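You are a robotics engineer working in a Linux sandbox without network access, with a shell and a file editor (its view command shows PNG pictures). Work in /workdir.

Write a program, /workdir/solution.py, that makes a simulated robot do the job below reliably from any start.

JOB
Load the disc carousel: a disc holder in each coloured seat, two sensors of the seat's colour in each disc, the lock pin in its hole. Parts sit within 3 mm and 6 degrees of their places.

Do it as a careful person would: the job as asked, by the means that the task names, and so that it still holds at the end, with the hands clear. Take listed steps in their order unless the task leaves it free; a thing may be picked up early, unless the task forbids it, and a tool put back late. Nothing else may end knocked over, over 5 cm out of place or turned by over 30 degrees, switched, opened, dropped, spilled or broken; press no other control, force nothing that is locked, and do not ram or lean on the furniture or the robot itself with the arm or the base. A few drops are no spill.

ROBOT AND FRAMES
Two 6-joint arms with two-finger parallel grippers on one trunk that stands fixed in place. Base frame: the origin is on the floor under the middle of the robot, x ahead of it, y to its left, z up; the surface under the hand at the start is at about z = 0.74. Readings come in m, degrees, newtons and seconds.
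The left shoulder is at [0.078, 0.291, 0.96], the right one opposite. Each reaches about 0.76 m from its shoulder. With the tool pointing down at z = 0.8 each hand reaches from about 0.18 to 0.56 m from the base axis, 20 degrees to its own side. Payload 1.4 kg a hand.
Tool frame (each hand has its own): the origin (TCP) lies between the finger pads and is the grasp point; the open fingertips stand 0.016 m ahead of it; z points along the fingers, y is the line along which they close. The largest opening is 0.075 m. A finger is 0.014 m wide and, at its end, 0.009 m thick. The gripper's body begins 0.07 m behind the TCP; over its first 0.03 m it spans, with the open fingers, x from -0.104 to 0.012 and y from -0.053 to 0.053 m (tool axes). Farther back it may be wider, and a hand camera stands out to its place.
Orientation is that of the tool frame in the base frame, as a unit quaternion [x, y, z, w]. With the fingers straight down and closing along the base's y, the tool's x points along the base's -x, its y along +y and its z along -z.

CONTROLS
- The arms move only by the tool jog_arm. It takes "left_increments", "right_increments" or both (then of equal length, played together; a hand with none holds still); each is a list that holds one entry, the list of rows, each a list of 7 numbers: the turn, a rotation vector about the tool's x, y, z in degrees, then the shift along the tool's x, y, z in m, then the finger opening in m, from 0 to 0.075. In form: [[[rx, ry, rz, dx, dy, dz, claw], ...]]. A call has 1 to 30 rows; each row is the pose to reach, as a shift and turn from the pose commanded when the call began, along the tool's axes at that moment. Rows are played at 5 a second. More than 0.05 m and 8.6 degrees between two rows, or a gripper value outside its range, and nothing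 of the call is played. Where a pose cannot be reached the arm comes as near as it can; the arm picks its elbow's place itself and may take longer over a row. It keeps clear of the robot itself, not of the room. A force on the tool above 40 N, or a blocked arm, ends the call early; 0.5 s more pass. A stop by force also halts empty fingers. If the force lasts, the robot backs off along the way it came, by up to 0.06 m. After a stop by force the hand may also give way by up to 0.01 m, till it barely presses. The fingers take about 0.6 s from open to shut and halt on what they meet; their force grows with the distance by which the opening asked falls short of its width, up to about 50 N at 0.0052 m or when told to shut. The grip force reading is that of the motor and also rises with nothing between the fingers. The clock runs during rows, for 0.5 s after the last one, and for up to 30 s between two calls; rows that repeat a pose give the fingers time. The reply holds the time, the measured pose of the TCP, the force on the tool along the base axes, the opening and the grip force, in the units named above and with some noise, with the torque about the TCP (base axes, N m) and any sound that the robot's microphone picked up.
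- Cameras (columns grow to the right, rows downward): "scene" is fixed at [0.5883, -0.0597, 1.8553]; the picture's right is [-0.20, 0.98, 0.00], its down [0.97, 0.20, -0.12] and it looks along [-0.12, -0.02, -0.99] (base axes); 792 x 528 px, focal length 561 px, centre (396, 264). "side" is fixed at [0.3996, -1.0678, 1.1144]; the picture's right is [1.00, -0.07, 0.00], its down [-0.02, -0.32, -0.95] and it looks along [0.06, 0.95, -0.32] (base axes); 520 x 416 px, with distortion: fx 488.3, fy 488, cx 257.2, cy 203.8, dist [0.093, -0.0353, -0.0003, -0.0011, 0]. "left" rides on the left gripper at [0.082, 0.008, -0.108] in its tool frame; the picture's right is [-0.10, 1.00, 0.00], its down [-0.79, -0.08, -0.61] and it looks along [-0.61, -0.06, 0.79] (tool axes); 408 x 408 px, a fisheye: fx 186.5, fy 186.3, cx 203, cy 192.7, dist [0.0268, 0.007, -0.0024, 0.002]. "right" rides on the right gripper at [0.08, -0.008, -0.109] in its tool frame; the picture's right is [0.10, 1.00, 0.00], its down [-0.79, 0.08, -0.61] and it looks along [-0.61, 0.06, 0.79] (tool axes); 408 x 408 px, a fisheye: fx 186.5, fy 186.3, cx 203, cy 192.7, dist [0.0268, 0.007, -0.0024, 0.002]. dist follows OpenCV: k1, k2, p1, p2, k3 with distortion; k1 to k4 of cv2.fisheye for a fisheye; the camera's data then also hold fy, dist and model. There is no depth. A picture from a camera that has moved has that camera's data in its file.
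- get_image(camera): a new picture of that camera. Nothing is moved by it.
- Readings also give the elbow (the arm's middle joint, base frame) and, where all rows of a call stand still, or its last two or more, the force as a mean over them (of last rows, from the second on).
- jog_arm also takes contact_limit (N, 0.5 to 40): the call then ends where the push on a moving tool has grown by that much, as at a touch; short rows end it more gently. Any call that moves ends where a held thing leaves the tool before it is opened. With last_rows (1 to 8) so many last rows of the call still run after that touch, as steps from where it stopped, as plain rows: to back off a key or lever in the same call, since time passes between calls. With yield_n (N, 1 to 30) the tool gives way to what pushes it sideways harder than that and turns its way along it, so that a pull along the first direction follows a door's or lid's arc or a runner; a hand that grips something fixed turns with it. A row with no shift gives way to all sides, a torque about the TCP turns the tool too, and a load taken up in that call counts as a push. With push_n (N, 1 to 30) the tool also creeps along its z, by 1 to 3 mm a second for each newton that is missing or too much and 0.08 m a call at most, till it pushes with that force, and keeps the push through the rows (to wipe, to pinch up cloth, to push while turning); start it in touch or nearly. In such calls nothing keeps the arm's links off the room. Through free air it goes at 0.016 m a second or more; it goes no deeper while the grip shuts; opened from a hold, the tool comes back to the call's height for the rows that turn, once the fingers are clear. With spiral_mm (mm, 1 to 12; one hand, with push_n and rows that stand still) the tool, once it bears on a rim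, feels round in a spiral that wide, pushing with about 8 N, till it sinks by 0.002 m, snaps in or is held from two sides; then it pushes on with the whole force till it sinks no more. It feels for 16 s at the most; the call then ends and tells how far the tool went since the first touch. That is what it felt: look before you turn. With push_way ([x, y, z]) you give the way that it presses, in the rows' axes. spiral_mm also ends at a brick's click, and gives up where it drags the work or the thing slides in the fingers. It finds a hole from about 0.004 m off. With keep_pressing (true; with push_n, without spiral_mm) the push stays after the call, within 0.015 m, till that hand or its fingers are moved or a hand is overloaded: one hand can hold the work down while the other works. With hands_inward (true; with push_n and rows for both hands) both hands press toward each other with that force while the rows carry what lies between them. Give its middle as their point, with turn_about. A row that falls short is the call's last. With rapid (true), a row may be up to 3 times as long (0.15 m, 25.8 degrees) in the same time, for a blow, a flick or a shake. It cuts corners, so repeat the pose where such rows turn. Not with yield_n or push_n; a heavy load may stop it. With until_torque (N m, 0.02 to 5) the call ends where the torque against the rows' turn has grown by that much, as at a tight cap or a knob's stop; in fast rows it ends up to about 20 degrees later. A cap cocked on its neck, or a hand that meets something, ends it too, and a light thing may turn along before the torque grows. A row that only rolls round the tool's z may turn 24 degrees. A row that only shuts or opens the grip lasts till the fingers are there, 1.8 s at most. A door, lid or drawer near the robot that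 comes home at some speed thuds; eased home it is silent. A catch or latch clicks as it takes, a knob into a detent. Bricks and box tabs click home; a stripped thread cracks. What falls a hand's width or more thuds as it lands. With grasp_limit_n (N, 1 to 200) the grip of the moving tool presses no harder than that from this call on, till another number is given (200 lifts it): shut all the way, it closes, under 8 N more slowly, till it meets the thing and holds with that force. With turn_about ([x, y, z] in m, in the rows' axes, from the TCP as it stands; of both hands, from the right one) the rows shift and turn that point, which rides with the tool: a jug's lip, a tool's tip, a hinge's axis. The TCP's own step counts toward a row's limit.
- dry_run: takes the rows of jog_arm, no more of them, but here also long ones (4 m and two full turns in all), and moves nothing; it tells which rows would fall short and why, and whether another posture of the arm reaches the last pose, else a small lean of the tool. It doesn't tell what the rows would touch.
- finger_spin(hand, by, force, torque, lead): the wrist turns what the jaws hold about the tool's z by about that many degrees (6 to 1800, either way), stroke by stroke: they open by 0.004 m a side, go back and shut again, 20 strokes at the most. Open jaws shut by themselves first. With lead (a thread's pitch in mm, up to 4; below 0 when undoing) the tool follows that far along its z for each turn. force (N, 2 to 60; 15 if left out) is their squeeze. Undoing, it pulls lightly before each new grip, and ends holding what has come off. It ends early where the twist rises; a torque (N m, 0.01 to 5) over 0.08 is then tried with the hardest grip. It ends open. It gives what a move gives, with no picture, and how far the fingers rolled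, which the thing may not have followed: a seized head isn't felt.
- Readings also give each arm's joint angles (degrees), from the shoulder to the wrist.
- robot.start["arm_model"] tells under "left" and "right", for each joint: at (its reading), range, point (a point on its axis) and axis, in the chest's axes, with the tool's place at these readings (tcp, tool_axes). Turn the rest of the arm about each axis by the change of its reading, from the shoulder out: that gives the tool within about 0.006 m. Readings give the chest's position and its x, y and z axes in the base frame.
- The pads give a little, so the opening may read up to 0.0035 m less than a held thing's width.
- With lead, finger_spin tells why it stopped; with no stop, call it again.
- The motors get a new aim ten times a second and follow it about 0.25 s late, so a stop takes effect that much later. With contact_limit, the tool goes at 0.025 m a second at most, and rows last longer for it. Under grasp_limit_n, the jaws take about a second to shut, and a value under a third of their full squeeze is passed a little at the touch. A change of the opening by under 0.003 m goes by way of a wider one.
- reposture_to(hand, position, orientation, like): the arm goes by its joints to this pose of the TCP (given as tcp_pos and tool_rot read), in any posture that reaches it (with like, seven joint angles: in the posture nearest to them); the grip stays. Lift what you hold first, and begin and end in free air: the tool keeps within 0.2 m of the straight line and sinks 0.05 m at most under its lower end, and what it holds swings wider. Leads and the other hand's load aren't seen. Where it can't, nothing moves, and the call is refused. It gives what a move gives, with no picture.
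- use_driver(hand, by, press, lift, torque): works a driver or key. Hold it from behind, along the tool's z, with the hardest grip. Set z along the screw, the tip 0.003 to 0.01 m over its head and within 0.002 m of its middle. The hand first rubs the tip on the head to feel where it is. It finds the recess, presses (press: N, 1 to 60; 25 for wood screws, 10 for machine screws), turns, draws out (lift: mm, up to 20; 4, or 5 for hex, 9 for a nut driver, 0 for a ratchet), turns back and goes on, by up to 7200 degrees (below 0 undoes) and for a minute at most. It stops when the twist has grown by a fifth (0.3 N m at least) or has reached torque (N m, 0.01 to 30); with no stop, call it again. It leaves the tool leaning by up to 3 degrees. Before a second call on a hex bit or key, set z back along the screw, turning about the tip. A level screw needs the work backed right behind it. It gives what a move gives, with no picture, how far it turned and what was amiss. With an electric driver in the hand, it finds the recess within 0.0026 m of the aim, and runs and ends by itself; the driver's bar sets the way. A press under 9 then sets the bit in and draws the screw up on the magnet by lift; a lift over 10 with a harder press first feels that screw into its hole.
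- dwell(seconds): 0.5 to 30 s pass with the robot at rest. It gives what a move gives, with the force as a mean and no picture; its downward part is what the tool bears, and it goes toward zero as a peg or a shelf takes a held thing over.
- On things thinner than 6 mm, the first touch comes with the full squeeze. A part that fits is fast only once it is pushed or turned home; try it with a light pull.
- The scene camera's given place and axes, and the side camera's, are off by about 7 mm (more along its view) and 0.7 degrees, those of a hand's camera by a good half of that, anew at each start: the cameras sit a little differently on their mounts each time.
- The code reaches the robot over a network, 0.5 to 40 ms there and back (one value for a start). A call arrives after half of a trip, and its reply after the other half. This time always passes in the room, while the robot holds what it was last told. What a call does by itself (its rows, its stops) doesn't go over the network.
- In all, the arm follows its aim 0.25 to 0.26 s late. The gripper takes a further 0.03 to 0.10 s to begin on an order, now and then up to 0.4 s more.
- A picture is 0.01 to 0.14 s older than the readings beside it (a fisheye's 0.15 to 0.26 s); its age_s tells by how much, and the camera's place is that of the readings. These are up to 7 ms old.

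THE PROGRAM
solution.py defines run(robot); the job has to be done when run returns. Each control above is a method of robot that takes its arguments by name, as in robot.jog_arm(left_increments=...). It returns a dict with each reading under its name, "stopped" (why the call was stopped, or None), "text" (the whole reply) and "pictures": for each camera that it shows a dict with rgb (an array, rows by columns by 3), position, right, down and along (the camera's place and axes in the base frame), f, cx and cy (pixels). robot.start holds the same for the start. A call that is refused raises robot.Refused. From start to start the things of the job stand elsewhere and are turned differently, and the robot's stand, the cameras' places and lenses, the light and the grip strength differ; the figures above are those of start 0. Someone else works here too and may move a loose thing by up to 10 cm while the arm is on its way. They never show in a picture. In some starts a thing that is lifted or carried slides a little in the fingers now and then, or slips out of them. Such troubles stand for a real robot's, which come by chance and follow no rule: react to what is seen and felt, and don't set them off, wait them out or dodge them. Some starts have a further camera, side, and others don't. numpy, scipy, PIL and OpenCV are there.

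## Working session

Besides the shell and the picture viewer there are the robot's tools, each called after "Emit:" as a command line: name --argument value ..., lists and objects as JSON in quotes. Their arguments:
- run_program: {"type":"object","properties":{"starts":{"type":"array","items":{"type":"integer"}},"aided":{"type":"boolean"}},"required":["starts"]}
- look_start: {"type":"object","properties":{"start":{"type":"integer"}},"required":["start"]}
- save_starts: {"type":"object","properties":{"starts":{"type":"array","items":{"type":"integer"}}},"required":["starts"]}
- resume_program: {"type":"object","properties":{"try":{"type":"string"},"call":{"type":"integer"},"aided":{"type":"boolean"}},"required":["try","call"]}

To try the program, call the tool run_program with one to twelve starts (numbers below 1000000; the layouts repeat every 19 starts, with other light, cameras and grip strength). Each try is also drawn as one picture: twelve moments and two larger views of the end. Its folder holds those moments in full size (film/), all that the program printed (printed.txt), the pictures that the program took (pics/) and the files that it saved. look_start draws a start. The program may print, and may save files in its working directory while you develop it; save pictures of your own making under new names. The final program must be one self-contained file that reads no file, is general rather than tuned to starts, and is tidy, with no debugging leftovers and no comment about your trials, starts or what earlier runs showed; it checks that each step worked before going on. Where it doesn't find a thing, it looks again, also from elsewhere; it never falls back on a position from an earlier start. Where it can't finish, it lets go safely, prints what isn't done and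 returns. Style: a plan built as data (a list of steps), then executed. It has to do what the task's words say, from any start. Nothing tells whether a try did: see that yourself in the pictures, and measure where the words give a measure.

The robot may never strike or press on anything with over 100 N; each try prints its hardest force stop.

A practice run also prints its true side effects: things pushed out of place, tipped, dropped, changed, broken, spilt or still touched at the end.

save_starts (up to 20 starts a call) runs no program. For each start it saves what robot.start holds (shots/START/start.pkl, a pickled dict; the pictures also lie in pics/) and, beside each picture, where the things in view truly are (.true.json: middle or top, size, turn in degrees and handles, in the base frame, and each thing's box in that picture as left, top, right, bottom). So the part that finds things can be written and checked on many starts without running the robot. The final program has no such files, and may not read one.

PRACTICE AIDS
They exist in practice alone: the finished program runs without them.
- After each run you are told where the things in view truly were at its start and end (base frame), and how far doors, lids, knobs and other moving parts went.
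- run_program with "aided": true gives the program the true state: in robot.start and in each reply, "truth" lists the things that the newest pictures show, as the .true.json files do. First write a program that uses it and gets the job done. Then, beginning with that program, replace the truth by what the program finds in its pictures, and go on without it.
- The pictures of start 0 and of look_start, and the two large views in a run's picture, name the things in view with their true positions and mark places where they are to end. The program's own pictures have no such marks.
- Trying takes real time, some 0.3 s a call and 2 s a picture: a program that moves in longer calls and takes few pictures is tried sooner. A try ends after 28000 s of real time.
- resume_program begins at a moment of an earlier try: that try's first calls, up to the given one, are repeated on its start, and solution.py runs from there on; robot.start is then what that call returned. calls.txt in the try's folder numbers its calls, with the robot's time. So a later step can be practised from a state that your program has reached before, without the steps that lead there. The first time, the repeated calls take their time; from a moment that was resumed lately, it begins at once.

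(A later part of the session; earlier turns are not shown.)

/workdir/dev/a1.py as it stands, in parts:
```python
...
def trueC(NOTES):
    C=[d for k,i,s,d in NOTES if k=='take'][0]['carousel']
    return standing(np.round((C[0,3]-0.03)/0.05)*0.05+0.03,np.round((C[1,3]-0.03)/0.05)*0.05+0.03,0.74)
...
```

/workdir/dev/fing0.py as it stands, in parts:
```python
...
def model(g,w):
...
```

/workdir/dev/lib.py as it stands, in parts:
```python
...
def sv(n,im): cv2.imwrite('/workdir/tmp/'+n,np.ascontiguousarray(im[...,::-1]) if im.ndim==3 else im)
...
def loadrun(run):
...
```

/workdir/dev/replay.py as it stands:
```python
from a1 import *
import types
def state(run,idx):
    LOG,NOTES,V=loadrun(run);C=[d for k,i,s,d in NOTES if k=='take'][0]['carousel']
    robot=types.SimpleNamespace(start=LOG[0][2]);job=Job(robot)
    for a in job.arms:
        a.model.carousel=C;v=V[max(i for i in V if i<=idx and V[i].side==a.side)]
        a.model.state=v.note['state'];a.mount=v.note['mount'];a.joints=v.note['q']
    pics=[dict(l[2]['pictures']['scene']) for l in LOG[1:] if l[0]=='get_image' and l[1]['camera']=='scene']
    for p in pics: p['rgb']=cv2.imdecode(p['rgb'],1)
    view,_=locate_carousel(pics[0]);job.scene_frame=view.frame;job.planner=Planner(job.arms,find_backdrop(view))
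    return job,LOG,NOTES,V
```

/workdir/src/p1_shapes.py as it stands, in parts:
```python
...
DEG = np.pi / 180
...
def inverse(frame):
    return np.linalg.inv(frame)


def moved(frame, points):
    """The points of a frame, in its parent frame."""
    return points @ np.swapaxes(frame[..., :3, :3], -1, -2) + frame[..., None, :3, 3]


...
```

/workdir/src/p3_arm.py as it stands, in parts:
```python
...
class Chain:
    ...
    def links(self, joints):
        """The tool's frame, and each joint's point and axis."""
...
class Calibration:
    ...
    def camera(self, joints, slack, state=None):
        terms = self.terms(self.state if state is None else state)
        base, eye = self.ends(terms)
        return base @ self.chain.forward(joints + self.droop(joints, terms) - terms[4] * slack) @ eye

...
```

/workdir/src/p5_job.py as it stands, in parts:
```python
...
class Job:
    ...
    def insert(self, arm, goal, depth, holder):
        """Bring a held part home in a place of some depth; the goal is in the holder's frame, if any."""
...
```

Emit:
run_program --starts '[9,10,13,14]' --aided true

```text
start 9: the program ran to its end; ended at 2340 s after 1734 calls; force stops 0; side effects: none; picture: runs/018_start9/film.png
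truly, at the start (base frame, m): disc holder middle [0.339, 0.335, 0.75], turned 68.0 degrees; green-top sensor middle [0.391, -0.141, 0.758], turned -159.0 degrees; green-top sensor middle [0.594, -0.467, 0.758], turned 99.0 degrees; disc holder middle [0.49, 0.147, 0.75], turned -38.0 degrees; blue-top sensor middle [0.452, -0.522, 0.758], turned -179.0 degrees; blue-top sensor middle [0.648, -0.415, 0.758], turned -110.0 degrees; disc holder middle [0.584, 0.227, 0.75], turned 75.0 degrees; purple-top sensor middle [0.636, -0.28, 0.758], turned -145.0 degrees; purple-top sensor middle [0.323, -0.19, 0.758], turned 170.0 degrees; disc holder middle [0.476, 0.324, 0.75], turned -126.0 degrees; red-top sensor middle [0.695, -0.262, 0.758], turned 72.0 degrees; red-top sensor middle [0.331, -0.077, 0.758], turned -31.0 degrees; disc holder middle [0.609, 0.134, 0.75], turned 178.0 degrees; yellow-top sensor middle [0.59, -0.14, 0.758], turned -91.0 degrees; yellow-top sensor middle [0.32, -0.337, 0.758], turned 39.0 degrees; lock pin middle [0.328, -0.452, 0.763], turned -70.0 degrees
truly, at the end (base frame, m): disc holder middle [0.407, 0.034, 0.796], turned -126.0 degrees; green-top sensor middle [0.396, -0.083, 0.815], turned 128.0 degrees; green-top sensor middle [0.417, -0.067, 0.815], turned 128.0 degrees; disc holder middle [0.407, -0.074, 0.796], turned -53.0 degrees; blue-top sensor middle [0.374, -0.126, 0.745], turned 134.0 degrees; blue-top sensor middle [0.36, -0.15, 0.753], turned 136.0 degrees; disc holder middle [0.57, -0.02, 0.796], turned 91.0 degrees; purple-top sensor middle [0.585, -0.02, 0.815], turned 91.0 degrees; purple-top sensor middle [0.558, -0.02, 0.815], turned 91.0 degrees; disc holder middle [0.507, 0.066, 0.796], turned 162.0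 degrees; red-top sensor middle [0.511, 0.08, 0.815], turned 163.0 degrees; red-top sensor middle [0.504, 0.056, 0.815], turned 164.0 degrees; disc holder middle [0.508, -0.106, 0.796], turned 17.0 degrees; yellow-top sensor middle [0.395, 0.043, 0.815], turned -127.0 degrees; yellow-top sensor middle [0.416, 0.028, 0.815], turned 51.0 degrees; lock pin middle [0.364, -0.02, 0.785], turned -70.0 degrees
the part isn't where it was
no longer in place: blue sensor in the inner slot; blue sensor in the outer slot
the part isn't where it was
the part isn't where it was
the fingers missed the part
the part isn't where it was
the part isn't where it was
the part isn't where it was
the part isn't where it was
the part isn't where it was
the part isn't where it was
the part isn't where it was
the part isn't where it was
the part isn't where it was
the part isn't where it was
the part isn't where it was
the part isn't where it was
the part isn't where it was
the fingers missed the part
the fingers missed the part
the fingers missed the part
the fingers missed the part
Not done: blue sensor in the inner slot; blue sensor in the outer slot
real 2934 in calls 2701 calls 1735

start 10: the program ran to its end; ended at 1540 s after 1144 calls; force stops 0; side effects: none; picture: runs/018_start10/film.png
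truly, at the start (base frame, m): disc holder middle [0.352, 0.193, 0.75], turned 72.0 degrees; green-top sensor middle [0.464, -0.377, 0.758], turned 111.0 degrees; green-top sensor middle [0.273, -0.208, 0.758], turned 161.0 degrees; disc holder middle [0.583, 0.167, 0.75], turned -142.0 degrees; blue-top sensor middle [0.524, 0.044, 0.758], turned -71.0 degrees; blue-top sensor middle [0.329, -0.563, 0.758], turned 139.0 degrees; disc holder middle [0.565, -0.112, 0.75], turned 1.0 degrees; purple-top sensor middle [0.229, -0.274, 0.758], turned -150.0 degrees; purple-top sensor middle [0.437, -0.432, 0.758], turned 106.0 degrees; disc holder middle [0.346, 0.305, 0.75], turned -31.0 degrees; red-top sensor middle [0.222, -0.422, 0.758], turned 4.0 degrees; red-top sensor middle [0.561, -0.179, 0.758], turned -159.0 degrees; disc holder middle [0.444, 0.136, 0.75], turned -94.0 degrees; yellow-top sensor middle [0.267, -0.17, 0.758], turned -9.0 degrees; yellow-top sensor middle [0.367, -0.515, 0.758], turned -55.0 degrees; lock pin middle [0.55, -0.279, 0.763], turned 175.0 degrees
truly, at the end (base frame, m): disc holder middle [0.307, -0.016, 0.796], turned -126.0 degrees; green-top sensor middle [0.316, -0.118, 0.815], turned -55.0 degrees; green-top sensor middle [0.296, -0.133, 0.815], turned -54.0 degrees; disc holder middle [0.407, -0.156, 0.796], turned 18.0 degrees; blue-top sensor middle [0.411, -0.169, 0.815], turned 19.0 degrees; blue-top sensor middle [0.404, -0.145, 0.815], turned -160.0 degrees; disc holder middle [0.471, -0.069, 0.796], turned 92.0 degrees; purple-top sensor middle [0.486, -0.068, 0.815], turned 91.0 degrees; purple-top sensor middle [0.459, -0.07, 0.815], turned -91.0 degrees; disc holder middle [0.307, -0.124, 0.796], turned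 -54.0 degrees; red-top sensor middle [0.405, 0.005, 0.815], turned -15.0 degrees; red-top sensor middle [0.413, 0.029, 0.815], turned 163.0 degrees; disc holder middle [0.408, 0.016, 0.796], turned 163.0 degrees; yellow-top sensor middle [0.296, -0.007, 0.815], turned -127.0 degrees; yellow-top sensor middle [0.316, -0.023, 0.815], turned 54.0 degrees; lock pin middle [0.264, -0.07, 0.785], turned 173.0 degrees
the part isn't where it was
the part doesn't go in
the part doesn't go in
no longer in place: red sensor in the outer slot
no longer in place: red sensor in the outer slot
Not done: red sensor in the outer slot
real 2038 in calls 1936 calls 1145

start 13: the program ran to its end; ended at 1068 s after 841 calls; force stops 0; side effects: none; picture: runs/018_start13/film.png
truly, at the start (base frame, m): disc holder middle [0.299, 0.044, 0.75], turned -119.0 degrees; green-top sensor middle [0.537, -0.246, 0.758], turned 109.0 degrees; green-top sensor middle [0.495, -0.489, 0.758], turned 93.0 degrees; disc holder middle [0.315, 0.291, 0.75], turned -87.0 degrees; blue-top sensor middle [0.4, -0.497, 0.758], turned 147.0 degrees; blue-top sensor middle [0.278, -0.271, 0.758], turned 163.0 degrees; disc holder middle [0.631, 0.036, 0.75], turned -116.0 degrees; purple-top sensor middle [0.505, -0.418, 0.758], turned 84.0 degrees; purple-top sensor middle [0.374, -0.212, 0.758], turned -136.0 degrees; disc holder middle [0.401, 0.188, 0.75], turned 168.0 degrees; red-top sensor middle [0.276, -0.351, 0.758], turned -78.0 degrees; red-top sensor middle [0.293, -0.215, 0.758], turned 100.0 degrees; disc holder middle [0.566, 0.251, 0.75], turned -80.0 degrees; yellow-top sensor middle [0.658, -0.31, 0.758], turned 43.0 degrees; yellow-top sensor middle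 [0.28, -0.469, 0.758], turned -169.0 degrees; lock pin middle [0.62, -0.255, 0.763], turned -32.0 degrees
truly, at the end (base frame, m): disc holder middle [0.357, -0.124, 0.796], turned -54.0 degrees; green-top sensor middle [0.366, -0.117, 0.815], turned -55.0 degrees; green-top sensor middle [0.345, -0.133, 0.815], turned 124.0 degrees; disc holder middle [0.357, -0.016, 0.796], turned -128.0 degrees; blue-top sensor middle [0.454, -0.145, 0.815], turned -162.0 degrees; blue-top sensor middle [0.463, -0.169, 0.815], turned 18.0 degrees; disc holder middle [0.458, -0.156, 0.796], turned 18.0 degrees; purple-top sensor middle [0.509, -0.071, 0.815], turned 90.0 degrees; purple-top sensor middle [0.534, -0.071, 0.815], turned -90.0 degrees; disc holder middle [0.457, 0.016, 0.796], turned 161.0 degrees; red-top sensor middle [0.461, 0.03, 0.815], turned -19.0 degrees; red-top sensor middle [0.453, 0.006, 0.815], turned 161.0 degrees; disc holder middle [0.52, -0.07, 0.796], turned 90.0 degrees; yellow-top sensor middle [0.346, -0.007, 0.815], turned 53.0 degrees; yellow-top sensor middle [0.366, -0.024, 0.815], turned -128.0 degrees; lock pin middle [0.314, -0.07, 0.785], turned -33.0 degrees
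the part has turned in the fingers
the part has turned in the fingers
the part isn't where it was
The carousel is loaded and locked.
real 1494 in calls 1422 calls 842

start 14: the program ran to its end; ended at 925 s after 723 calls; force stops 0; side effects: none; picture: runs/018_start14/film.png
truly, at the start (base frame, m): disc holder middle [0.308, 0.1, 0.75], turned -179.0 degrees; green-top sensor middle [0.361, -0.468, 0.758], turned 125.0 degrees; green-top sensor middle [0.604, -0.355, 0.758], turned 59.0 degrees; disc holder middle [0.569, 0.095, 0.75], turned -28.0 degrees; blue-top sensor middle [0.499, -0.164, 0.758], turned 13.0 degrees; blue-top sensor middle [0.586, -0.126, 0.758], turned 4.0 degrees; disc holder middle [0.458, 0.442, 0.75], turned 19.0 degrees; purple-top sensor middle [0.274, -0.195, 0.758], turned -165.0 degrees; purple-top sensor middle [0.456, -0.373, 0.758], turned 124.0 degrees; disc holder middle [0.397, 0.311, 0.75], turned 48.0 degrees; red-top sensor middle [0.527, -0.363, 0.758], turned 170.0 degrees; red-top sensor middle [0.332, -0.158, 0.758], turned 53.0 degrees; disc holder middle [0.457, 0.15, 0.75], turned 148.0 degrees; yellow-top sensor middle [0.26, -0.026, 0.758], turned -100.0 degrees; yellow-top sensor middle [0.387, -0.178, 0.758], turned 154.0 degrees; lock pin middle [0.28, -0.386, 0.763], turned 130.0 degrees
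truly, at the end (base frame, m): disc holder middle [0.356, -0.074, 0.796], turned -54.0 degrees; green-top sensor middle [0.365, -0.068, 0.815], turned -54.0 degrees; green-top sensor middle [0.344, -0.083, 0.815], turned -54.0 degrees; disc holder middle [0.458, -0.106, 0.796], turned 19.0 degrees; blue-top sensor middle [0.453, -0.096, 0.815], turned 19.0 degrees; blue-top sensor middle [0.463, -0.119, 0.815], turned 19.0 degrees; disc holder middle [0.357, 0.034, 0.796], turned -125.0 degrees; purple-top sensor middle [0.509, -0.019, 0.815], turned 91.0 degrees; purple-top sensor middle [0.534, -0.019, 0.815], turned 91.0 degrees; disc holder middle [0.52, -0.019, 0.796], turned 91.0 degrees; red-top sensor middle [0.462, 0.08, 0.815], turned 162.0 degrees; red-top sensor middle [0.454, 0.055, 0.815], turned -18.0 degrees; disc holder middle [0.457, 0.066, 0.796], turned 161.0 degrees; yellow-top sensor middle [0.366, 0.028, 0.815], turned -125.0 degrees; yellow-top sensor middle [0.345, 0.043, 0.815], turned -125.0 degrees; lock pin middle [0.314, -0.02, 0.785], turned 135.0 degrees
the left arm was stopped: stopped in row 4 (left hand): the held thing left the tool; the commanded pose is now the measured one
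The carousel is loaded and locked.
real 1319 in calls 1261 calls 724
```

```bash
cd /workdir; mkdir -p tmp/src_018; cp src/* tmp/src_018; grep -nE "STEP|TAKE|TROUBLE|HUNT|NOT SITS|GAVE|MISSED|TEXT|DOWN" runs/018_start9/log.txt | cut -d: -f2- | cut -c1-200 | head -110
```

```text
  58 STEP disc holder in the purple seat loose [('ora', 0.97), ('yel', 0.92), ('red', 0.94), ('blu', 0.87), ('blu', 0.83), ('pur', 0.95), ('pur', 0.91), ('red', 0.91), ('yel', 0.94), ('gre', 0.78), ('
  58  TAKE left bla[106.3 245.8 10.8]-15/0.84 tilt 33 w [58.0] pad [0.0 0.0 20.0] skew [0. 0.] cost 4.9 last True
  94 STEP disc holder in the red seat loose 15
  94  TAKE left bla[-4.8 346.0 10.8]145/0.85 tilt 0 w [58.0] pad [0.0 0.0 16.0] skew [0. 0.] cost 1.9 last True
 122 STEP disc holder in the yellow seat loose 14
 122  TAKE left bla[-139.0 354.0 10.8]-22/0.84 tilt 0 w [54.3] pad [-1.9 0.0 16.0] skew [0. 0.] cost 1.9 last True
 153 STEP disc holder in the green seat loose 13
 153  TAKE left bla[9.3 166.2 10.8]-129/0.92 tilt -8 w [58.0] pad [0.0 0.0 20.0] skew [0. 0.] cost 2.8 last True
 185 STEP disc holder in the blue seat loose 12
 185  TAKE left bla[129.5 155.0 10.8]88/0.87 tilt 28 w [58.0] pad [0.0 0.0 16.0] skew [0. 0.] cost 5.4 last False
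 199  DOWN bla[-120.0 135.0 10.8]120/0.00 tilt 28
 216  TAKE right bla[-121.4 137.1 10.7]121/0.00 tilt 0 w [58.0] pad [0.0 0.0 16.0] skew [0. 0.] cost 2.3 last True
 259 STEP green sensor in the inner slot loose 11
 259  TAKE right gre[112.3 -440.8 29.0]13/0.78 tilt -24 w [10.6] pad [0.0 0.0 26.0] skew [0. 0.] cost 1.3 last True
 273 TROUBLE the part isn't where it was
 285  HUNT [117.5 -445.2 35.7] ['green'] found ['gre[112.4 -450.0 29.0]-170/0.92']
 285  TAKE right gre[112.4 -450.0 29.0]-170/0.92 tilt -24 w [10.6] pad [0.0 0.0 26.0] skew [0. 0.] cost 1.8 last True
 323 STEP green sensor in the outer slot loose 10
 323  TAKE right gre[-87.6 -121.6 29.0]113/0.88 tilt 37 w [10.6] pad [0.0 7.0 26.0] skew [0. 0.] cost 5.8 last True
 366 STEP blue sensor in the inner slot loose 9
 366  TAKE right blu[-28.3 -504.8 29.0]91/0.91 tilt 16 w [10.6] pad [0.0 0.0 26.0] skew [0. 0.] cost 0.6 last True
 397 STEP blue sensor in the outer slot loose 8
 397  TAKE right blu[170.4 -396.7 29.0]160/0.87 tilt 33 w [25.1] pad [0.0 0.0 32.0] skew [0. 0.] cost 6.4 last False
 410  DOWN blu[-120.0 -135.0 29.0]135/0.00 tilt 33
 428  TAKE right blu[-119.4 -134.3 28.9]136/0.00 tilt 16 w [10.6] pad [0.0 0.0 26.0] skew [0. 0.] cost 1.0 last True
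 461 STEP purple sensor in the inner slot loose 7
 461  TAKE right pur[-156.3 -169.9 29.0]80/0.94 tilt 33 w [25.1] pad [0.0 0.0 32.0] skew [0. 0.] cost 3.2 last True
 496 STEP purple sensor in the outer slot loose 6
 496  TAKE right pur[157.2 -259.4 29.0]124/0.95 tilt 33 w [10.6] pad [0.0 0.0 26.0] skew [0. 0.] cost 7.6 last False
 509  DOWN pur[-120.0 -135.0 29.0]45/0.00 tilt 33
 523  TAKE right pur[-120.6 -135.6 29.0]45/0.00 tilt 41 w [25.1] pad [0.0 0.0 32.0] skew [0. 0.] cost 4.6 last True
 561 STEP red sensor in the inner slot loose 5
 563  TAKE left red[-149.0 -56.2 29.0]61/0.81 tilt -8 w [25.1] pad [0.0 0.0 32.0] skew [0. 0.] cost 2.0 last True
 594 STEP red sensor in the outer slot loose 4
 596  TAKE right red[217.1 -242.0 29.0]162/0.94 tilt 45 w [25.1] pad [0.0 0.0 32.0] skew [0. 0.] cost 6.5 last True
 629 STEP yellow sensor in the inner slot loose 3
 629  TAKE right yel[-160.1 -317.5 29.0]128/0.94 tilt 16 w [10.6] pad [0.0 0.0 26.0] skew [0. 0.] cost 0.6 last True
 657 STEP yellow sensor in the outer slot loose 2
 657  TAKE right yel[109.9 -119.5 29.0]-2/0.92 tilt -16 w [10.6] pad [0.0 0.0 26.0] skew [-12.   0.] cost 7.1 last False
 670  DOWN yel[-120.0 150.0 29.0]-105/0.00 tilt -16
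 689  TAKE left yel[-121.4 152.1 29.1]-105/0.00 tilt 0 w [10.6] pad [0.0 0.0 26.0] skew [0. 0.] cost 0.7 last True
 725   NOT SITS black off [-0.2 0.5 -0.0][0.0 0.0 0.3]
 725   NOT SITS blue off [-3.4 1.4 -0.0][0.0 0.0 0.2]
 725   NOT SITS blue off [-0.6 0.4 0.0][0.0 0.0 0.8]
 729   NOT SITS black off [-0.2 0.5 -0.0][0.0 0.0 0.3]
 729   NOT SITS blue off [0.9 1.1 -0.0][0.0 0.0 -0.4]
 729   NOT SITS blue off [-0.6 0.4 0.0][0.0 0.0 0.8]
 733   NOT SITS blue off [-2.6 1.3 -0.0][0.0 0.0 -0.6]
 733   NOT SITS blue off [-0.6 0.4 0.0][0.0 0.0 0.8]
 733 TROUBLE no longer in place: blue sensor in the inner slot; blue sensor in the outer slot
 748  HUNT [-120.0 0.0 0.0] ['blue'] found ['blu[25.1 -74.5 88.4]157/0.64']
 760  HUNT [140.0 0.0 0.0] ['blue'] found []
 772  HUNT [-120.0 -240.0 0.0] ['blue'] found []
 786  HUNT [-120.0 240.0 0.0] ['blue'] found []
 800  HUNT [140.0 -240.0 0.0] ['blue'] found []
 814  HUNT [140.0 240.0 0.0] ['blue'] found []
 828  HUNT [-120.0 -480.0 0.0] ['blue'] found []
 842  HUNT [-120.0 480.0 0.0] ['blue'] found []
 856  HUNT [140.0 -480.0 0.0] ['blue'] found []
 870  HUNT [140.0 480.0 0.0] ['blue'] found []
 870 STEP blue sensor in the inner slot loose 2
 872  TAKE right blu[25.1 -74.5 88.4]157/0.64 tilt 16 w [10.6] pad [0.0 0.0 26.0] skew [0. 0.] cost 0.6 last True
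 892 TROUBLE the part isn't where it was
 904  HUNT [28.1 -79.2 114.4] ['blue'] found ['blu_[21.6 -82.0 74.8]15/0.65']
 919  HUNT [-120.0 0.0 0.0] ['blue'] found ['blu_[49.5 -76.3 73.8]-163/0.60']
 919  TAKE right blu_[21.6 -82.0 74.8]15/0.65 tilt 16 w [25.1] pad [-7.9 0.0 31.0] skew [0. 0.] cost 8.0 last False
 923 TROUBLE the part isn't where it was
 935  HUNT [22.3 -82.8 145.0] ['blue'] found ['blu_[22.5 -80.8 82.7]-166/0.79']
 935  TAKE right blu_[22.5 -80.8 82.7]-166/0.79 tilt 16 w [25.1] pad [-7.9 0.0 31.0] skew [0. 0.] cost 9.7 last False
 951  DOWN blu_[-129.5 -129.5 5.5]150/0.00 tilt 16
 983  HUNT [-133.0 -127.3 78.4] ['blue'] found ['blu[-124.4 -131.5 33.0]19/0.61']
 983  TAKE right blu[-124.4 -131.5 33.0]19/0.61 tilt 16 w [10.6] pad [0.0 0.0 26.0] skew [0. 0.] cost 1.5 last True
1004 TROUBLE the fingers missed the part
1016  HUNT [-121.9 -121.5 57.0] ['blue'] found ['blu[-123.8 -131.3 33.4]22/0.59']
1016  TAKE right blu[-123.8 -131.3 33.4]22/0.59 tilt 16 w [10.6] pad [0.0 0.0 26.0] skew [0. 0.] cost 1.5 last True
1035 TROUBLE the part isn't where it was
1047  HUNT [-123.7 -122.7 54.9] ['blue'] found ['blu[-123.1 -130.9 29.0]-80/0.63']
1047  TAKE right blu_[49.5 -76.3 73.8]-163/0.60 tilt 16 w [25.1] pad [-7.9 0.0 31.0] skew [0. 0.] cost 16.4 last False
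1051 TROUBLE the part isn't where it was
1063  HUNT [44.8 -76.0 140.5] ['blue'] found []
1078  HUNT [-120.0 0.0 0.0] ['blue'] found []
1090  HUNT [140.0 0.0 0.0] ['blue'] found []
1102  HUNT [-120.0 -240.0 0.0] ['blue'] found ['blu_[-126.4 -130.0 34.7]162/0.65']
1102  TAKE right blu_[-126.4 -130.0 34.7]162/0.65 tilt 16 w [25.1] pad [-7.9 0.0 31.0] skew [0. 0.] cost 18.6 last False
1112 TROUBLE the part isn't where it was
1124  HUNT [-127.2 -128.1 48.4] ['blue'] found []
1139  HUNT [-120.0 0.0 0.0] ['blue'] found []
1151  HUNT [140.0 0.0 0.0] ['blue'] found []
1163  HUNT [-120.0 -240.0 0.0] ['blue'] found []
1177  HUNT [-120.0 240.0 0.0] ['blue'] found []
1191  HUNT [140.0 -240.0 0.0] ['blue'] found []
1205  HUNT [140.0 240.0 0.0] ['blue'] found []
1219  HUNT [-120.0 -480.0 0.0] ['blue'] found []
1233  HUNT [-120.0 480.0 0.0] ['blue'] found []
1247  HUNT [140.0 -480.0 0.0] ['blue'] found []
1261  HUNT [140.0 480.0 0.0] ['blue'] found []
1263  TAKE right blu[-123.1 -130.9 29.0]-80/0.63 tilt 16 w [10.6] pad [0.0 0.0 26.0] skew [0. 0.] cost 0.6 last True
1267 TROUBLE the part isn't where it was
1279  HUNT [-125.8 -130.6 85.8] ['blue'] found ['blu[-123.5 -130.9 29.0]101/0.63']
1282  TAKE right blu[-123.5 -130.9 29.0]101/0.63 tilt 16 w [10.6] pad [0.0 0.0 26.0] skew [0. 0.] cost 0.6 last True
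1286 TROUBLE the part isn't where it was
1298  HUNT [-125.4 -130.6 85.5] ['blue'] found ['blu[-123.5 -130.6 29.0]101/0.63']
1301  TAKE right blu[-123.5 -130.6 29.0]101/0.63 tilt 16 w [10.6] pad [0.0 0.0 26.0] skew [0. 0.] cost 0.6 last True
1305 TROUBLE the part isn't where it was
1317  HUNT [-125.4 -130.1 85.5] ['blue'] found ['blu[-123.8 -130.8 29.0]23/0.61']
1320  TAKE right blu[-123.8 -130.8 29.0]23/0.61 tilt 16 w [10.6] pad [0.0 0.0 26.0] skew [0. 0.] cost 0.6 last True
1340 TROUBLE the part isn't where it was
1352  HUNT [-112.5 -129.4 55.7] ['blue'] found ['blu[-122.1 -130.3 29.0]102/0.63']
1355 GAVE UP ['ora[-151.8 -433.3 33.8]0/0.97', 'blu[-122.1 -130.3 29.0]102/0.63']
1355 STEP blue sensor in the outer slot loose 2
```

View /workdir/runs/018_start9/film.png

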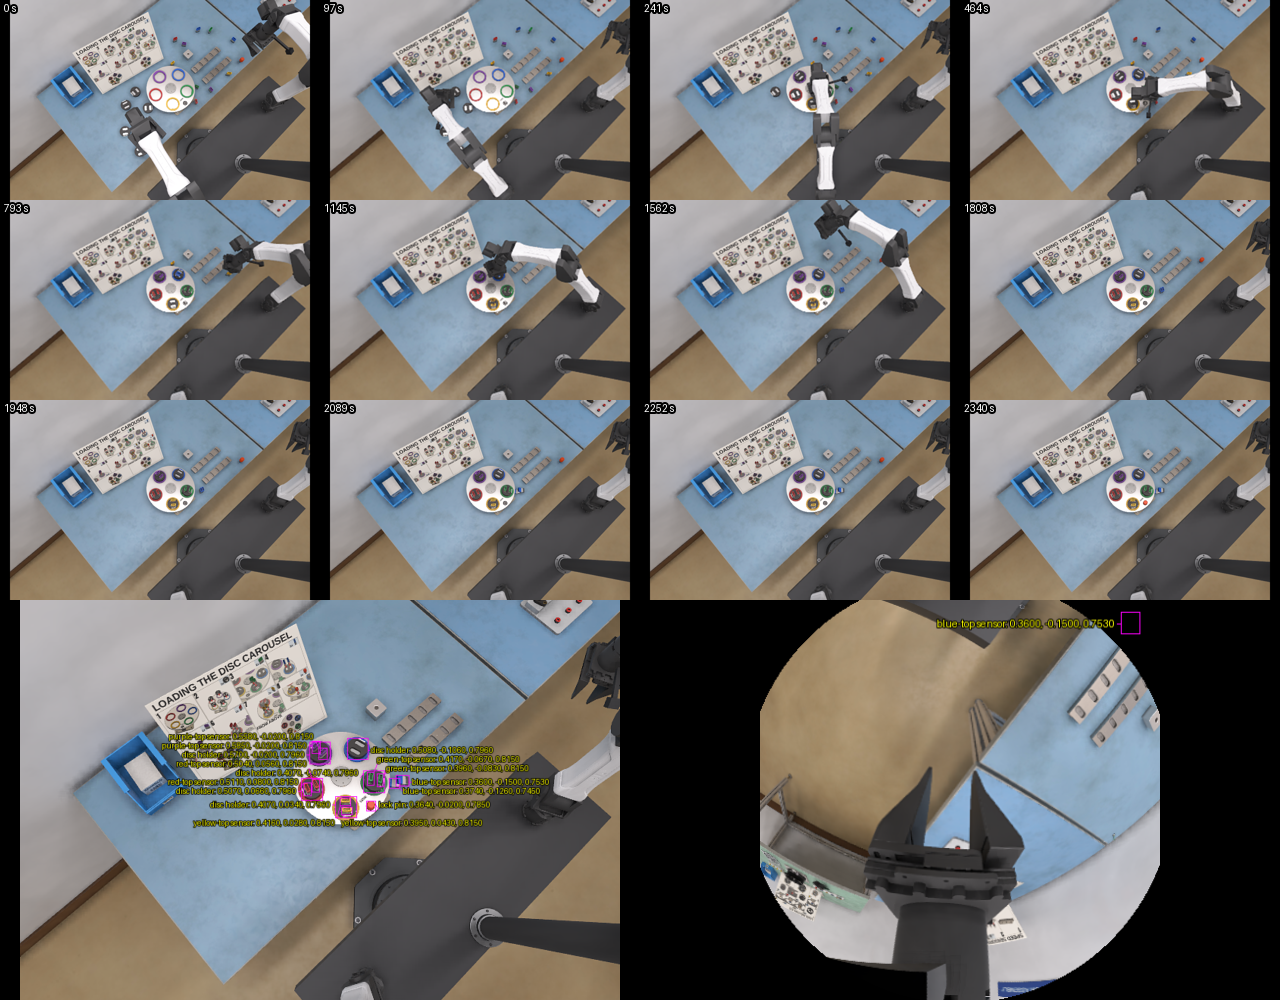

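```bash
cd /workdir; export OMP_NUM_THREADS=1 OPENBLAS_NUM_THREADS=1; cat dev/a1.py | head -40; cat dev/z.py; cat > dev/hist.py <<'E'
from lib import *
# history of true poses of things whose name holds a word
run,word=sys.argv[1:3];lo,hi=map(int,sys.argv[3:5])
LOG,NOTES,V=loadrun(run);last=None
for i,l in enumerate(LOG):
    if lo<=i<=hi and 'truth' in l[2] and l[2]['truth']:
        T=l[2]['truth']
        if i==lo: pass
        s=str([(np.round(np.array(t.get('middle'))*1000).astype(int).tolist(),t.get('turn',t.get('turned'))) for t in T if word in t.get('name','')]) if isinstance(T,list) else str(T)[:300]
        if s!=last and s!='[]': print(i,l[0],s);last=s
E
python3 dev/hist.py 018_9 blue 360 750 | cut -c1-200 | head -50
```

```text
from lib import *
def truths(v,C):
    P=[tpart(t) for t in v.truth]
    for p in P:
        p.frame=inverse(C)@p.frame@standing(0,0,0,-90*DEG if p.colour=='black' else 90*DEG)
        if p.colour=='black': p.frame=p.frame@standing(0.002,0)
    return P
def trueC(NOTES):
    C=[d for k,i,s,d in NOTES if k=='take'][0]['carousel']
    return standing(np.round((C[0,3]-0.03)/0.05)*0.05+0.03,np.round((C[1,3]-0.03)/0.05)*0.05+0.03,0.74)
def f(v,n=1): return '['+' '.join(f'{x:5.{n}f}' for x in v)+']'
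if __name__=='__main__':
  for run in sys.argv[1:]:
    LOG,NOTES,V=loadrun(run);C=trueC(NOTES)
    puts=[(i,d) for k,i,s,d in NOTES if k=='put'];takes=[(i,d) for k,i,s,d in NOTES if k=='take']
    for i0,d in puts:
        if abs(d['depth']-0.009)>1e-4: continue
        i1=min([i for i,_ in takes if i>i0]+[9999]);tk=[t for i,t in takes if i<i0][-1]
        rows=[]
        for i in V:
            v=V[i]
            if not i0<=i<i1 or len(v.refits)<2: continue
            (c,s),(_,h)=v.refits[:2];T=truths(v,C)
            try:
                ts=min([p for p in T if p.colour==c],key=lambda p:np.linalg.norm(p.frame[:3,3]-s['frame'][:3,3]));th=min([p for p in T if p.colour=='black'],key=lambda p:np.linalg.norm(p.frame[:3,3]-h['frame'][:3,3]))
            except ValueError: continue
            slot=min(SLOTS.values(),key=lambda S:np.linalg.norm((h['frame']@S)[:2,3]-d['goal'][:2,3]))
            mid=s['frame']@standing(0,0,0.018);tm=nearest_twin(SENSOR_KIND,ts.frame,s['frame'])@standing(0,0,0.018)
            tool=v.frame@inverse(v.note['mount']);H=pose(turn(Z,yaw_of(th.frame)))
            e=lambda a,b:np.r_[H[:3,:3].T@(a[:3,3]-b[:3,3])*1000,((yaw_of(a)-yaw_of(b))/DEG+90)%180-90]
            rows.append((i,e(tm,th.frame@slot@standing(0,0,0.018)),e(mid,tm),e(h['frame'],th.frame),H[:3,:3].T@tool[:3,0]))
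        A=np.array([r[2] for r in rows]);B=np.array([r[3] for r in rows])
        print(run,i0,c[:3],'w',round(tk['width']*1000),'tool x',f(rows[0][4]),'err sensor',f(A.mean(0)),'disc',f(B.mean(0)))
        print('      low:',' '.join(f"({r[1][0]:.1f},{r[1][1]:.1f},{r[1][2]:.0f},{r[1][3]:.0f}°)" for r in rows[2::2]))
from lib import *
# z.py scale half RUN:idx[:x:y]... raw crops with gamma
s,half=int(sys.argv[1]),int(sys.argv[2]);ims=[];cache={}
for a in sys.argv[3:]:
    a=a.split(':');V=cache.setdefault(a[0],None) or loadrun(a[0])[2];cache[a[0]]=V;v=V[min(k for k in V if k>=int(a[1]))]
    if len(a)==3: c=v.project(moved(v.refits[int(a[2])][1]['frame'],np.array([[0,0,0.018]])))[0]
    else: c=tuple(map(int,a[2:])) if len(a)>2 else None
    b=crop(v,s,half,centre=c)[0];b=(255*(b/255.)**0.6).astype(np.uint8).copy();cv2.putText(b,':'.join(a[:2]),(3,14),0,0.5,(255,255,0),1);ims.append(b)
n=min(len(ims),max(1,1600//(2*half*s)));ims+=[ims[0]*0]*(-len(ims)%n)
sv('a.png',np.vstack([np.hstack(ims[i:i+n]) for i in range(0,len(ims),n)]))Traceback (most recent call last):
  File "/workdir/dev/hist.py", line 9, in <module>
    s=str([(np.round(np.array(t.get('middle'))*1000).astype(int).tolist(),t.get('turn',t.get('turned'))) for t in T if word in t.get('name','')]) if isinstance(T,list) else str(T)[:300]
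                     ~~~~~~~~~~~~~~~~~~~~~~~~~^~~~~
TypeError: unsupported operand type(s) for *: 'NoneType' and 'int'
```

```bash
cd /workdir; export OMP_NUM_THREADS=1 OPENBLAS_NUM_THREADS=1; cat dev/lib.py; python3 - <<'E'
import sys;sys.path.insert(0,'dev')
from lib import *
LOG,NOTES,V=loadrun('018_9')
print(LOG[0][2]['truth'][1])
E
```

```text
import glob,pickle,json,time,sys
for f in sorted(glob.glob('/workdir/src/p[0-9]*.py')): exec(compile(open(f).read(),f,'exec'))
np.set_printoptions(precision=4,suppress=True,linewidth=200)
def sv(n,im): cv2.imwrite('/workdir/tmp/'+n,np.ascontiguousarray(im[...,::-1]) if im.ndim==3 else im)
def truth(s):
    names={}
    for c in ('scene','side','left','right'):
        for t in json.load(open(f'/workdir/shots/{s}/pics/000_{c}.true.json'))['things']: names[(t['name'],tuple(t['centre']))]=t
    return [tpart(t) for t in names.values()]
def tpart(t):
    n=t['name'];col='black' if 'disc' in n else 'orange' if 'pin' in n else n.split('-')[0]
    F=standing(*t['centre'][:2],t['centre'][2]-t['size'][2]/2,t['yaw']*DEG)
    return Part(col,F)
def big(view,s=3): return cv2.resize(view.lens['rgb'],None,fx=s,fy=s,interpolation=cv2.INTER_CUBIC)
def dots(im,uv,s=3,col=(255,0,255)):
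    for u in (uv+.5)*s-.5:
        if np.abs(u).max()<5000: cv2.circle(im,(int(round(u[0]*16)),int(round(u[1]*16))),12,col,-1,cv2.LINE_AA,4)
    return im
def drawpart(im,view,p,s=3,col=(255,0,255),seated=False):
    e=part_edges(p.colour,(inverse(p.frame)@view.frame)[:3,3],seated)
    return dots(im,view.project(moved(p.frame,e[:,0])),s,col)
def loadrun(run):
    if not run.startswith('runs'): run=glob.glob('/workdir/runs/'+run.replace('_','_start'))[0]
    LOG,NOTES=pickle.load(open(run+'/log.pkl','rb'))
    V={}
    for k,i,sd,d in NOTES:
        if k=='look':
            pic=dict(LOG[i-1][2]['pictures'][sd]);pic['rgb']=cv2.imdecode(pic['rgb'],1)
            v=View(pic,d['frame']);v.hidden=np.unpackbits(d['hidden']).reshape(v.hidden.shape);v.note=d;v.side=sd;v.refits=[];v.truth=LOG[i-1][2].get('truth');V[i-1]=v
        if k=='refit' and i-1 in V: V[i-1].refits.append((sd,d))
    return LOG,NOTES,V
def crop(v,s=4,half=60,rings=True,centre=None):
    im=big(v,s);raw=im.copy()
    if rings: dots(im,v.project(seat_edges(v.frame[:3,3])[:,0]),s,(0,255,255))
    for col,d in v.refits: drawpart(im,v,Part(col,d['frame']),s)
    for c in cv2.findContours(cv2.resize(v.hidden,None,fx=s,fy=s,interpolation=cv2.INTER_NEAREST),cv2.RETR_LIST,cv2.CHAIN_APPROX_NONE)[0]: cv2.polylines(im,[c],True,(0,255,0),1)
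    c=v.pixels(moved(inverse(v.note['mount']),np.array([[0,0,0.025]])))[0] if centre is None else np.array(centre)
    x,y=(np.clip(c,half,408-half)*s).astype(int)
    return [a[y-half*s:y+half*s,x-half*s:x+half*s] for a in (raw,im)]
{'name': 'green-top sensor', 'centre': [0.391, -0.141, 0.758], 'size': [0.028, 0.011, 0.036], 'yaw': -159.0, 'tilt': 0, 'foot_top_z': [0.74, 0.776]}
```

```bash
cd /workdir; export OMP_NUM_THREADS=1 OPENBLAS_NUM_THREADS=1; cat > dev/hist.py <<'E'
from a1 import *
# history of true poses (carousel frame, mm) of things whose name holds a word: run word lo hi
run,word=sys.argv[1:3];lo,hi=map(int,sys.argv[3:5])
LOG,NOTES,V=loadrun(run);C=trueC(NOTES);last=None
for i,l in enumerate(LOG):
    if lo<=i<=hi and l[0]=='get_image' and l[2].get('truth'):
        s=' '.join(f"{np.round((np.array(t['centre'])-C[:3,3])*1000).astype(int).tolist()}y{t['yaw']:.0f}t{t['tilt']:.0f}" for t in l[2]['truth'] if word in t['name'])
        if s!=last and s: print(i,s);last=s
E
python3 dev/hist.py 018_9 blue 370 1000 | cut -c1-200 | head -50; awk '$1>=379 && $1<=397' runs/018_start9/log.txt | cut -c1-170
```

```text
370 [-28, -502, 18]y-179t0 [168, -395, 18]y-110t0
382 [24, -72, 109]y-161t0 [168, -395, 18]y-110t0
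385 [23, -76, 93]y-162t0 [168, -395, 18]y-110t0
393 [24, -75, 75]y-162t0 [168, -395, 18]y-110t0
414 [24, -75, 75]y-162t0 [-122, -134, 42]y-135t1
417 [24, -75, 75]y-162t0 [-121, -133, 26]y-135t0
424 [24, -75, 75]y-162t0 [-120, -133, 18]y-135t0
444 [24, -75, 75]y-162t0 [34, -99, 105]y-161t0
447 [24, -75, 75]y-162t0 [32, -99, 90]y-161t0
457 [24, -75, 75]y-162t0 [32, -99, 75]y-160t0
461 [24, -75, 75]y-161t0 [32, -99, 75]y-160t0
616 [23, -73, 76]y-162t12 [30, -91, 75]y-162t46
892 [24, -72, 76]y-162t11 [29, -91, 76]y-162t44
896 [24, -72, 76]y-162t12 [29, -91, 75]y-162t45
955 [-124, -128, 22]y150t1 [-130, -137, 18]y150t3
958 [-124, -128, 22]y151t0 [-129, -137, 18]y150t2
969 [-121, -126, 22]y151t0 [-126, -135, 18]y150t2
975 [-121, -126, 18]y150t0 [-127, -136, 18]y150t0
 382   look r True 188 0.96 tip moved [0.0 1.3 0.1] q [25, 53, 55, 60, 94, 6]
 382     refit blue 48/58 [0.0 0.0 -0.1][0.0 -0.0 -0.0] at [24.9 -72.0 90.5] 108.5
 382     refit black 80/82 [0.2 0.3 0.0][0.0 0.0 0.2] at [28.4 -88.0 46.0] -71.6
 383   line z [108.2] miss [0.1 0.7 2.0] F [0.0, 0.5, 1.9]
 385   look r True 177 0.96 tip moved [-0.0 -0.8 -0.1] q [25, 53, 58, 57, 94, 5]
 385     refit blue 47/58 [0.0 0.0 -0.0][-0.0 0.0 -0.0] at [24.4 -75.8 73.9] 108.3
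 385     refit black 77/79 [0.1 -0.0 -0.0][0.0 0.0 0.1] at [28.3 -88.1 46.0] -71.6
 389   settle True 4 [-1.9 -1.1 7.9] -> [0.2 0.1 2.3][0.0 0.0 -0.1]
 390   dip [5.9] moved [-1.3 -0.7 -8.6] F [-0.4, 0.3, -0.4]
 391   press [6.7 0.0] moved [1.2 0.9 -4.2] F [1.9, 0.4, 3.6]
 393   look r True 178 0.98 tip moved [0.2 -0.1 0.3] q [25, 54, 60, 54, 94, 5]
 393     refit blue 56/58 [0.0 0.1 -0.1][0.0 0.0 0.0] at [25.2 -75.2 55.7] 108.3
 393     refit black 68/68 [-0.5 -0.2 -0.0][0.0 0.0 0.3] at [28.0 -87.7 46.0] -71.2
 394   grip [26.6 26.8] 0.1
 395   line z [127.1] miss [-1.6 -1.1 -3.6] F [-1.2, -0.1, -1.8]
 397   look r True 190 0.98 tip moved [-0.1 0.3 0.1] q [25, 53, 53, 62, 94, 5]
 397     refit blue 58/58 [0.1 0.8 -0.0][0.0 0.0 -0.5] at [24.4 -75.4 57.0] 107.8
 397   sits blue off [0.2 0.6 -0.0][0.0 0.0 -0.9]
 397 STEP blue sensor in the outer slot loose 8
 397  TAKE right blu[170.4 -396.7 29.0]160/0.87 tilt 33 w [25.1] pad [0.0 0.0 32.0] skew [0. 0.] cost 6.4 last False
```

```bash
cd /workdir; export OMP_NUM_THREADS=1 OPENBLAS_NUM_THREADS=1; awk '$1>=594 && $1<=622' runs/018_start9/log.txt | cut -c1-170; python3 - <<'E'
import sys;sys.path.insert(0,'dev')
from a1 import *
LOG,NOTES,V=loadrun('018_9');C=trueC(NOTES)
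for i in V:
    if 460<i<620: print(i,[ (t['tilt']) for t in V[i].truth if 'blue' in t['name']],end=' ')
ims=[V[i].lens['rgb'] for i in V if 590<i<622]
sv('a.png',np.vstack([np.hstack(ims[:3]),np.hstack((ims[3:]+[ims[0]*0]*3)[:3])]))
E
```

```text
 594   look l True 211 1.0 tip moved [0.2 -0.2 -0.6] q [21, 58, 46, 76, 81, 93]
 594     refit red 58/58 [-1.0 0.3 0.0][0.0 0.0 0.0] at [23.7 76.3 57.0] -106.8
 594   sits red off [0.6 0.6 0.0][0.0 0.0 0.9]
 594 STEP red sensor in the outer slot loose 4
 596  TAKE right red[217.1 -242.0 29.0]162/0.94 tilt 45 w [25.1] pad [0.0 0.0 32.0] skew [0. 0.] cost 6.5 last True
 600   look r False 0 0.0 tip moved [-0.2 -0.5 0.5] q [8, 72, 35, 35, 110, 18]
 600     refit red 57/58 [-0.7 3.0 0.4][0.0 0.0 0.5] at [216.8 -245.1 0.4] 162.8
 601   line z [61.5] miss [0.5 0.0 3.9] F [-2.0, -0.7, 1.4]
 603   look r False 0 0.0 tip moved [0.1 0.0 -0.1] q [7, 72, 40, 29, 109, 17]
 603     refit red 49/58 [0.6 -0.9 -0.6][0.0 0.0 -0.5] at [216.5 -244.0 -0.2] 162.3
 605   settle True 2 [0.9 -1.0 4.3] -> [-0.5 -1.0 1.4][0.2 -0.2 0.0]
 606   line z [38.9] miss [0.5 -0.2 3.4] F [0.6, -0.8, 2.7]
 608   settle True 2 [0.5 -0.2 3.5] -> [0.9 -0.2 -0.0][0.1 -0.5 -0.1]
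 610   look r False 0 0.0 tip moved [-0.0 -0.0 -0.4] q [8, 74, 42, 25, 110, 18]
 610     refit red 54/58 [0.7 -0.8 -1.2][0.0 0.0 0.2] at [216.1 -243.0 -1.3] 162.5
 611   grip [0.0 24.4] 55.1
 611   held off [1.8 -0.0 -0.8][-0.0 -0.4 0.0]
 612   line z [73.6] miss [-2.8 -0.9 -6.4] F [-7.8, -1.0, -0.7]
 612  PUT [32.0 100.3 57.0]
 616   look r True 64 1.0 tip moved [1.1 -0.5 -0.1] q [35, 55, 56, 33, 66, -29]
 616     refit red 26/58 [0.0 0.0 -0.0][-0.0 0.0 -0.0] at [31.9 101.1 89.9] -107.6
 616     refit black 16/16 [-0.2 0.0 -0.0][0.0 0.0 0.0] at [27.9 87.7 46.0] 72.3
 617   line z [111.9] miss [-0.6 0.0 0.6] F [0.1, 0.4, 1.7]
 619   look r True 61 0.94 tip moved [-0.4 0.3 -0.1] q [35, 56, 59, 30, 66, -29]
 619     refit red 29/58 [-0.1 0.0 0.5][-0.0 -0.0 -0.0] at [30.8 100.6 73.0] -107.8
 619     refit black 16/16 [-0.2 0.0 -0.0][0.0 0.0 0.0] at [27.9 87.6 46.0] 72.3
 621   settle True 2 [-2.5 -0.5 7.0] -> [-0.1 -0.1 3.1][-0.5 -0.4 0.8]
 622   dip [6.6] moved [-1.6 -0.8 -4.1] F [4.2, 1.3, 0.3]
461 [0, 0] 465 [0, 0] 468 [0, 0] 471 [0, 0] 477 [0, 0] 480 [0, 0] 492 [0, 0] 496 [0, 0] 500 [0, 0] 503 [0, 0] 507 [0, 0] 513 [0, 0] 516 [0, 0] 519 [0, 0] 523 [0, 0] 527 [0, 0] 530 [0, 0] 541 [0, 0] 547 [0, 0] 550 [0, 0] 557 [0, 0] 561 [0, 0] 567 [0, 0] 570 [0, 0] 573 [0, 0] 580 [0, 0] 583 [0, 0] 590 [0, 0] 594 [0, 0] 600 [0, 0] 603 [0, 0] 610 [0, 0] 616 [12, 46] 619 [12, 46] 
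```

View /workdir/tmp/a.png

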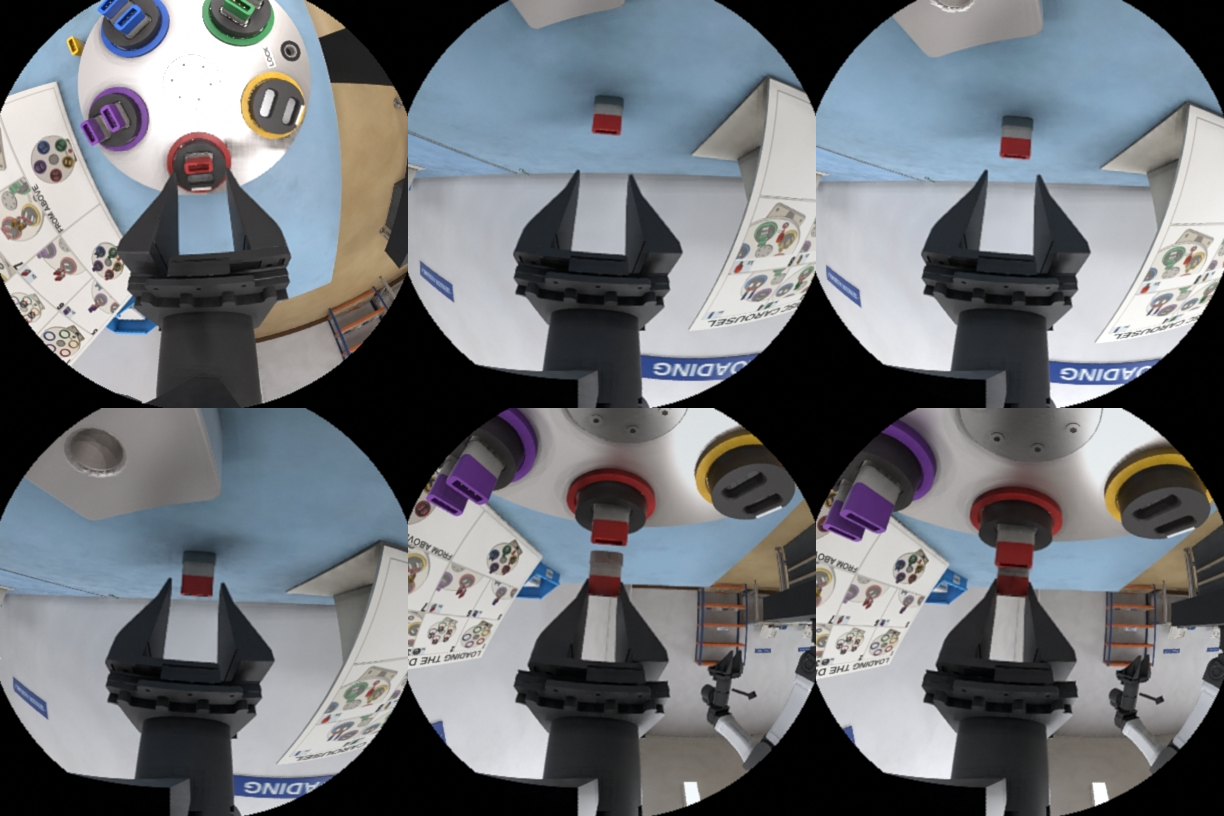

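```bash
cd /workdir; export OMP_NUM_THREADS=1 OPENBLAS_NUM_THREADS=1; cat > dev/path.py <<'E'
from replay import *
run,lo,hi=sys.argv[1],int(sys.argv[2]),int(sys.argv[3])
job,LOG,NOTES,V=state(run,lo)
for k,i,s,d in NOTES:
    if k=='send' and lo<=i<=hi:
        a=job.arms[s=='right'];print('send',i,s)
        for q in [d['q0'],*d['cmds']]:
            cam=a.model.camera(q,np.zeros(6));t=cam@inverse(a.mount);_,pts,_=a.chain.links(q);pts=moved(inverse(a.model.carousel),pts)
            print('  ',(q/DEG).round().astype(int),'tcp',(t[:3,3]*1000).round(),'cam',(cam[:3,3]*1000).round(),'tilt',round(np.arccos(-t[2,2])/DEG),'wrist',(pts[3]*1000).round(),(pts[4]*1000).round())
E
python3 dev/path.py 018_9 612 615
```

```text
send 612 right
   [  8  74  42  25 110  18] tcp [ 211. -243.   39.] cam [  76. -202.   59.] tilt 45 wrist [ 103. -198.  239.] [ 180. -187.  206.]
   [  8  74  42  25 110  18] tcp [ 211. -242.   39.] cam [  76. -201.   59.] tilt 45 wrist [ 103. -197.  239.] [ 180. -187.  207.]
send 613 right
   [  8  74  42  25 109  18] tcp [ 211. -243.   39.] cam [  76. -202.   59.] tilt 45 wrist [ 103. -198.  239.] [ 180. -187.  206.]
   [  8  72  41  27 110  18] tcp [ 212. -238.   60.] cam [  77. -198.   78.] tilt 46 wrist [ 103. -194.  258.] [ 180. -183.  227.]
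   [  8  71  40  29 110  18] tcp [ 212. -238.   72.] cam [  77. -198.   90.] tilt 46 wrist [ 102. -194.  270.] [ 179. -183.  239.]
   [  7  71  39  31 110  18] tcp [ 212. -243.   83.] cam [  77. -202.  102.] tilt 46 wrist [ 103. -198.  282.] [ 180. -188.  250.]
   [  7  71  39  31 110  18] tcp [ 212. -243.   83.] cam [  77. -202.  102.] tilt 46 wrist [ 103. -198.  282.] [ 180. -188.  250.]
send 614 right
   [  7  72  39  31 109  18] tcp [ 208. -244.   67.] cam [  74. -203.   89.] tilt 45 wrist [ 104. -199.  269.] [ 180. -188.  236.]
   [  7  70  36  35 110  18] tcp [ 209. -243.  101.] cam [  75. -202.  122.] tilt 45 wrist [ 103. -198.  302.] [ 180. -188.  269.]
   [  7  69  31  40 110  18] tcp [ 208. -243.  126.] cam [  73. -202.  146.] tilt 45 wrist [ 102. -199.  326.] [ 178. -188.  294.]
   [  7  67  32  42 110  18] tcp [ 205. -243.  147.] cam [  70. -202.  166.] tilt 46 wrist [  97. -199.  346.] [ 174. -189.  314.]
   [  7  65  30  43 110  17] tcp [ 208. -245.  175.] cam [  72. -204.  188.] tilt 48 wrist [  92. -200.  368.] [ 170. -189.  339.]
   [  7  65  30  43 110  17] tcp [ 208. -245.  175.] cam [  72. -204.  188.] tilt 48 wrist [  92. -200.  368.] [ 170. -189.  339.]
   [15 31 91 18 99  6] tcp [  77. -164.  171.] cam [ -62. -181.  193.] tilt 45 wrist [ -32. -164.  370.] [  43. -142.  339.]
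   [21 33 88 22 87 -6] tcp [ 53. -88. 159.] cam [ -69. -157.  189.] tilt 41 wrist [ -35. -118.  365.] [ 35. -90. 330.]
   [ 28  35  86  24  76 -18] tcp [ 17. -16. 159.] cam [ -68. -126.  188.] tilt 42 wrist [-50. -75. 367.] [ 16. -39. 330.]
   [ 35  55  50  40  66 -30] tcp [ 26.  98. 158.] cam [-12. -37. 179.] tilt 45 wrist [-15.  15. 365.] [ 45.  59. 326.]
   [ 35  55  50  40  66 -30] tcp [ 26.  98. 158.] cam [-12. -37. 179.] tilt 45 wrist [-15.  15. 365.] [ 45.  59. 326.]
   [ 35  55  54  36  66 -30] tcp [ 26.  98. 138.] cam [-12. -37. 158.] tilt 45 wrist [-16.  15. 344.] [ 45.  59. 306.]
   [ 35  56  57  32  66 -30] tcp [ 26.  98. 119.] cam [-12. -37. 140.] tilt 45 wrist [-16.  15. 326.] [ 44.  59. 287.]
   [ 35  56  57  32  66 -30] tcp [ 26.  98. 119.] cam [-12. -37. 140.] tilt 45 wrist [-16.  15. 326.] [ 44.  59. 287.]
```

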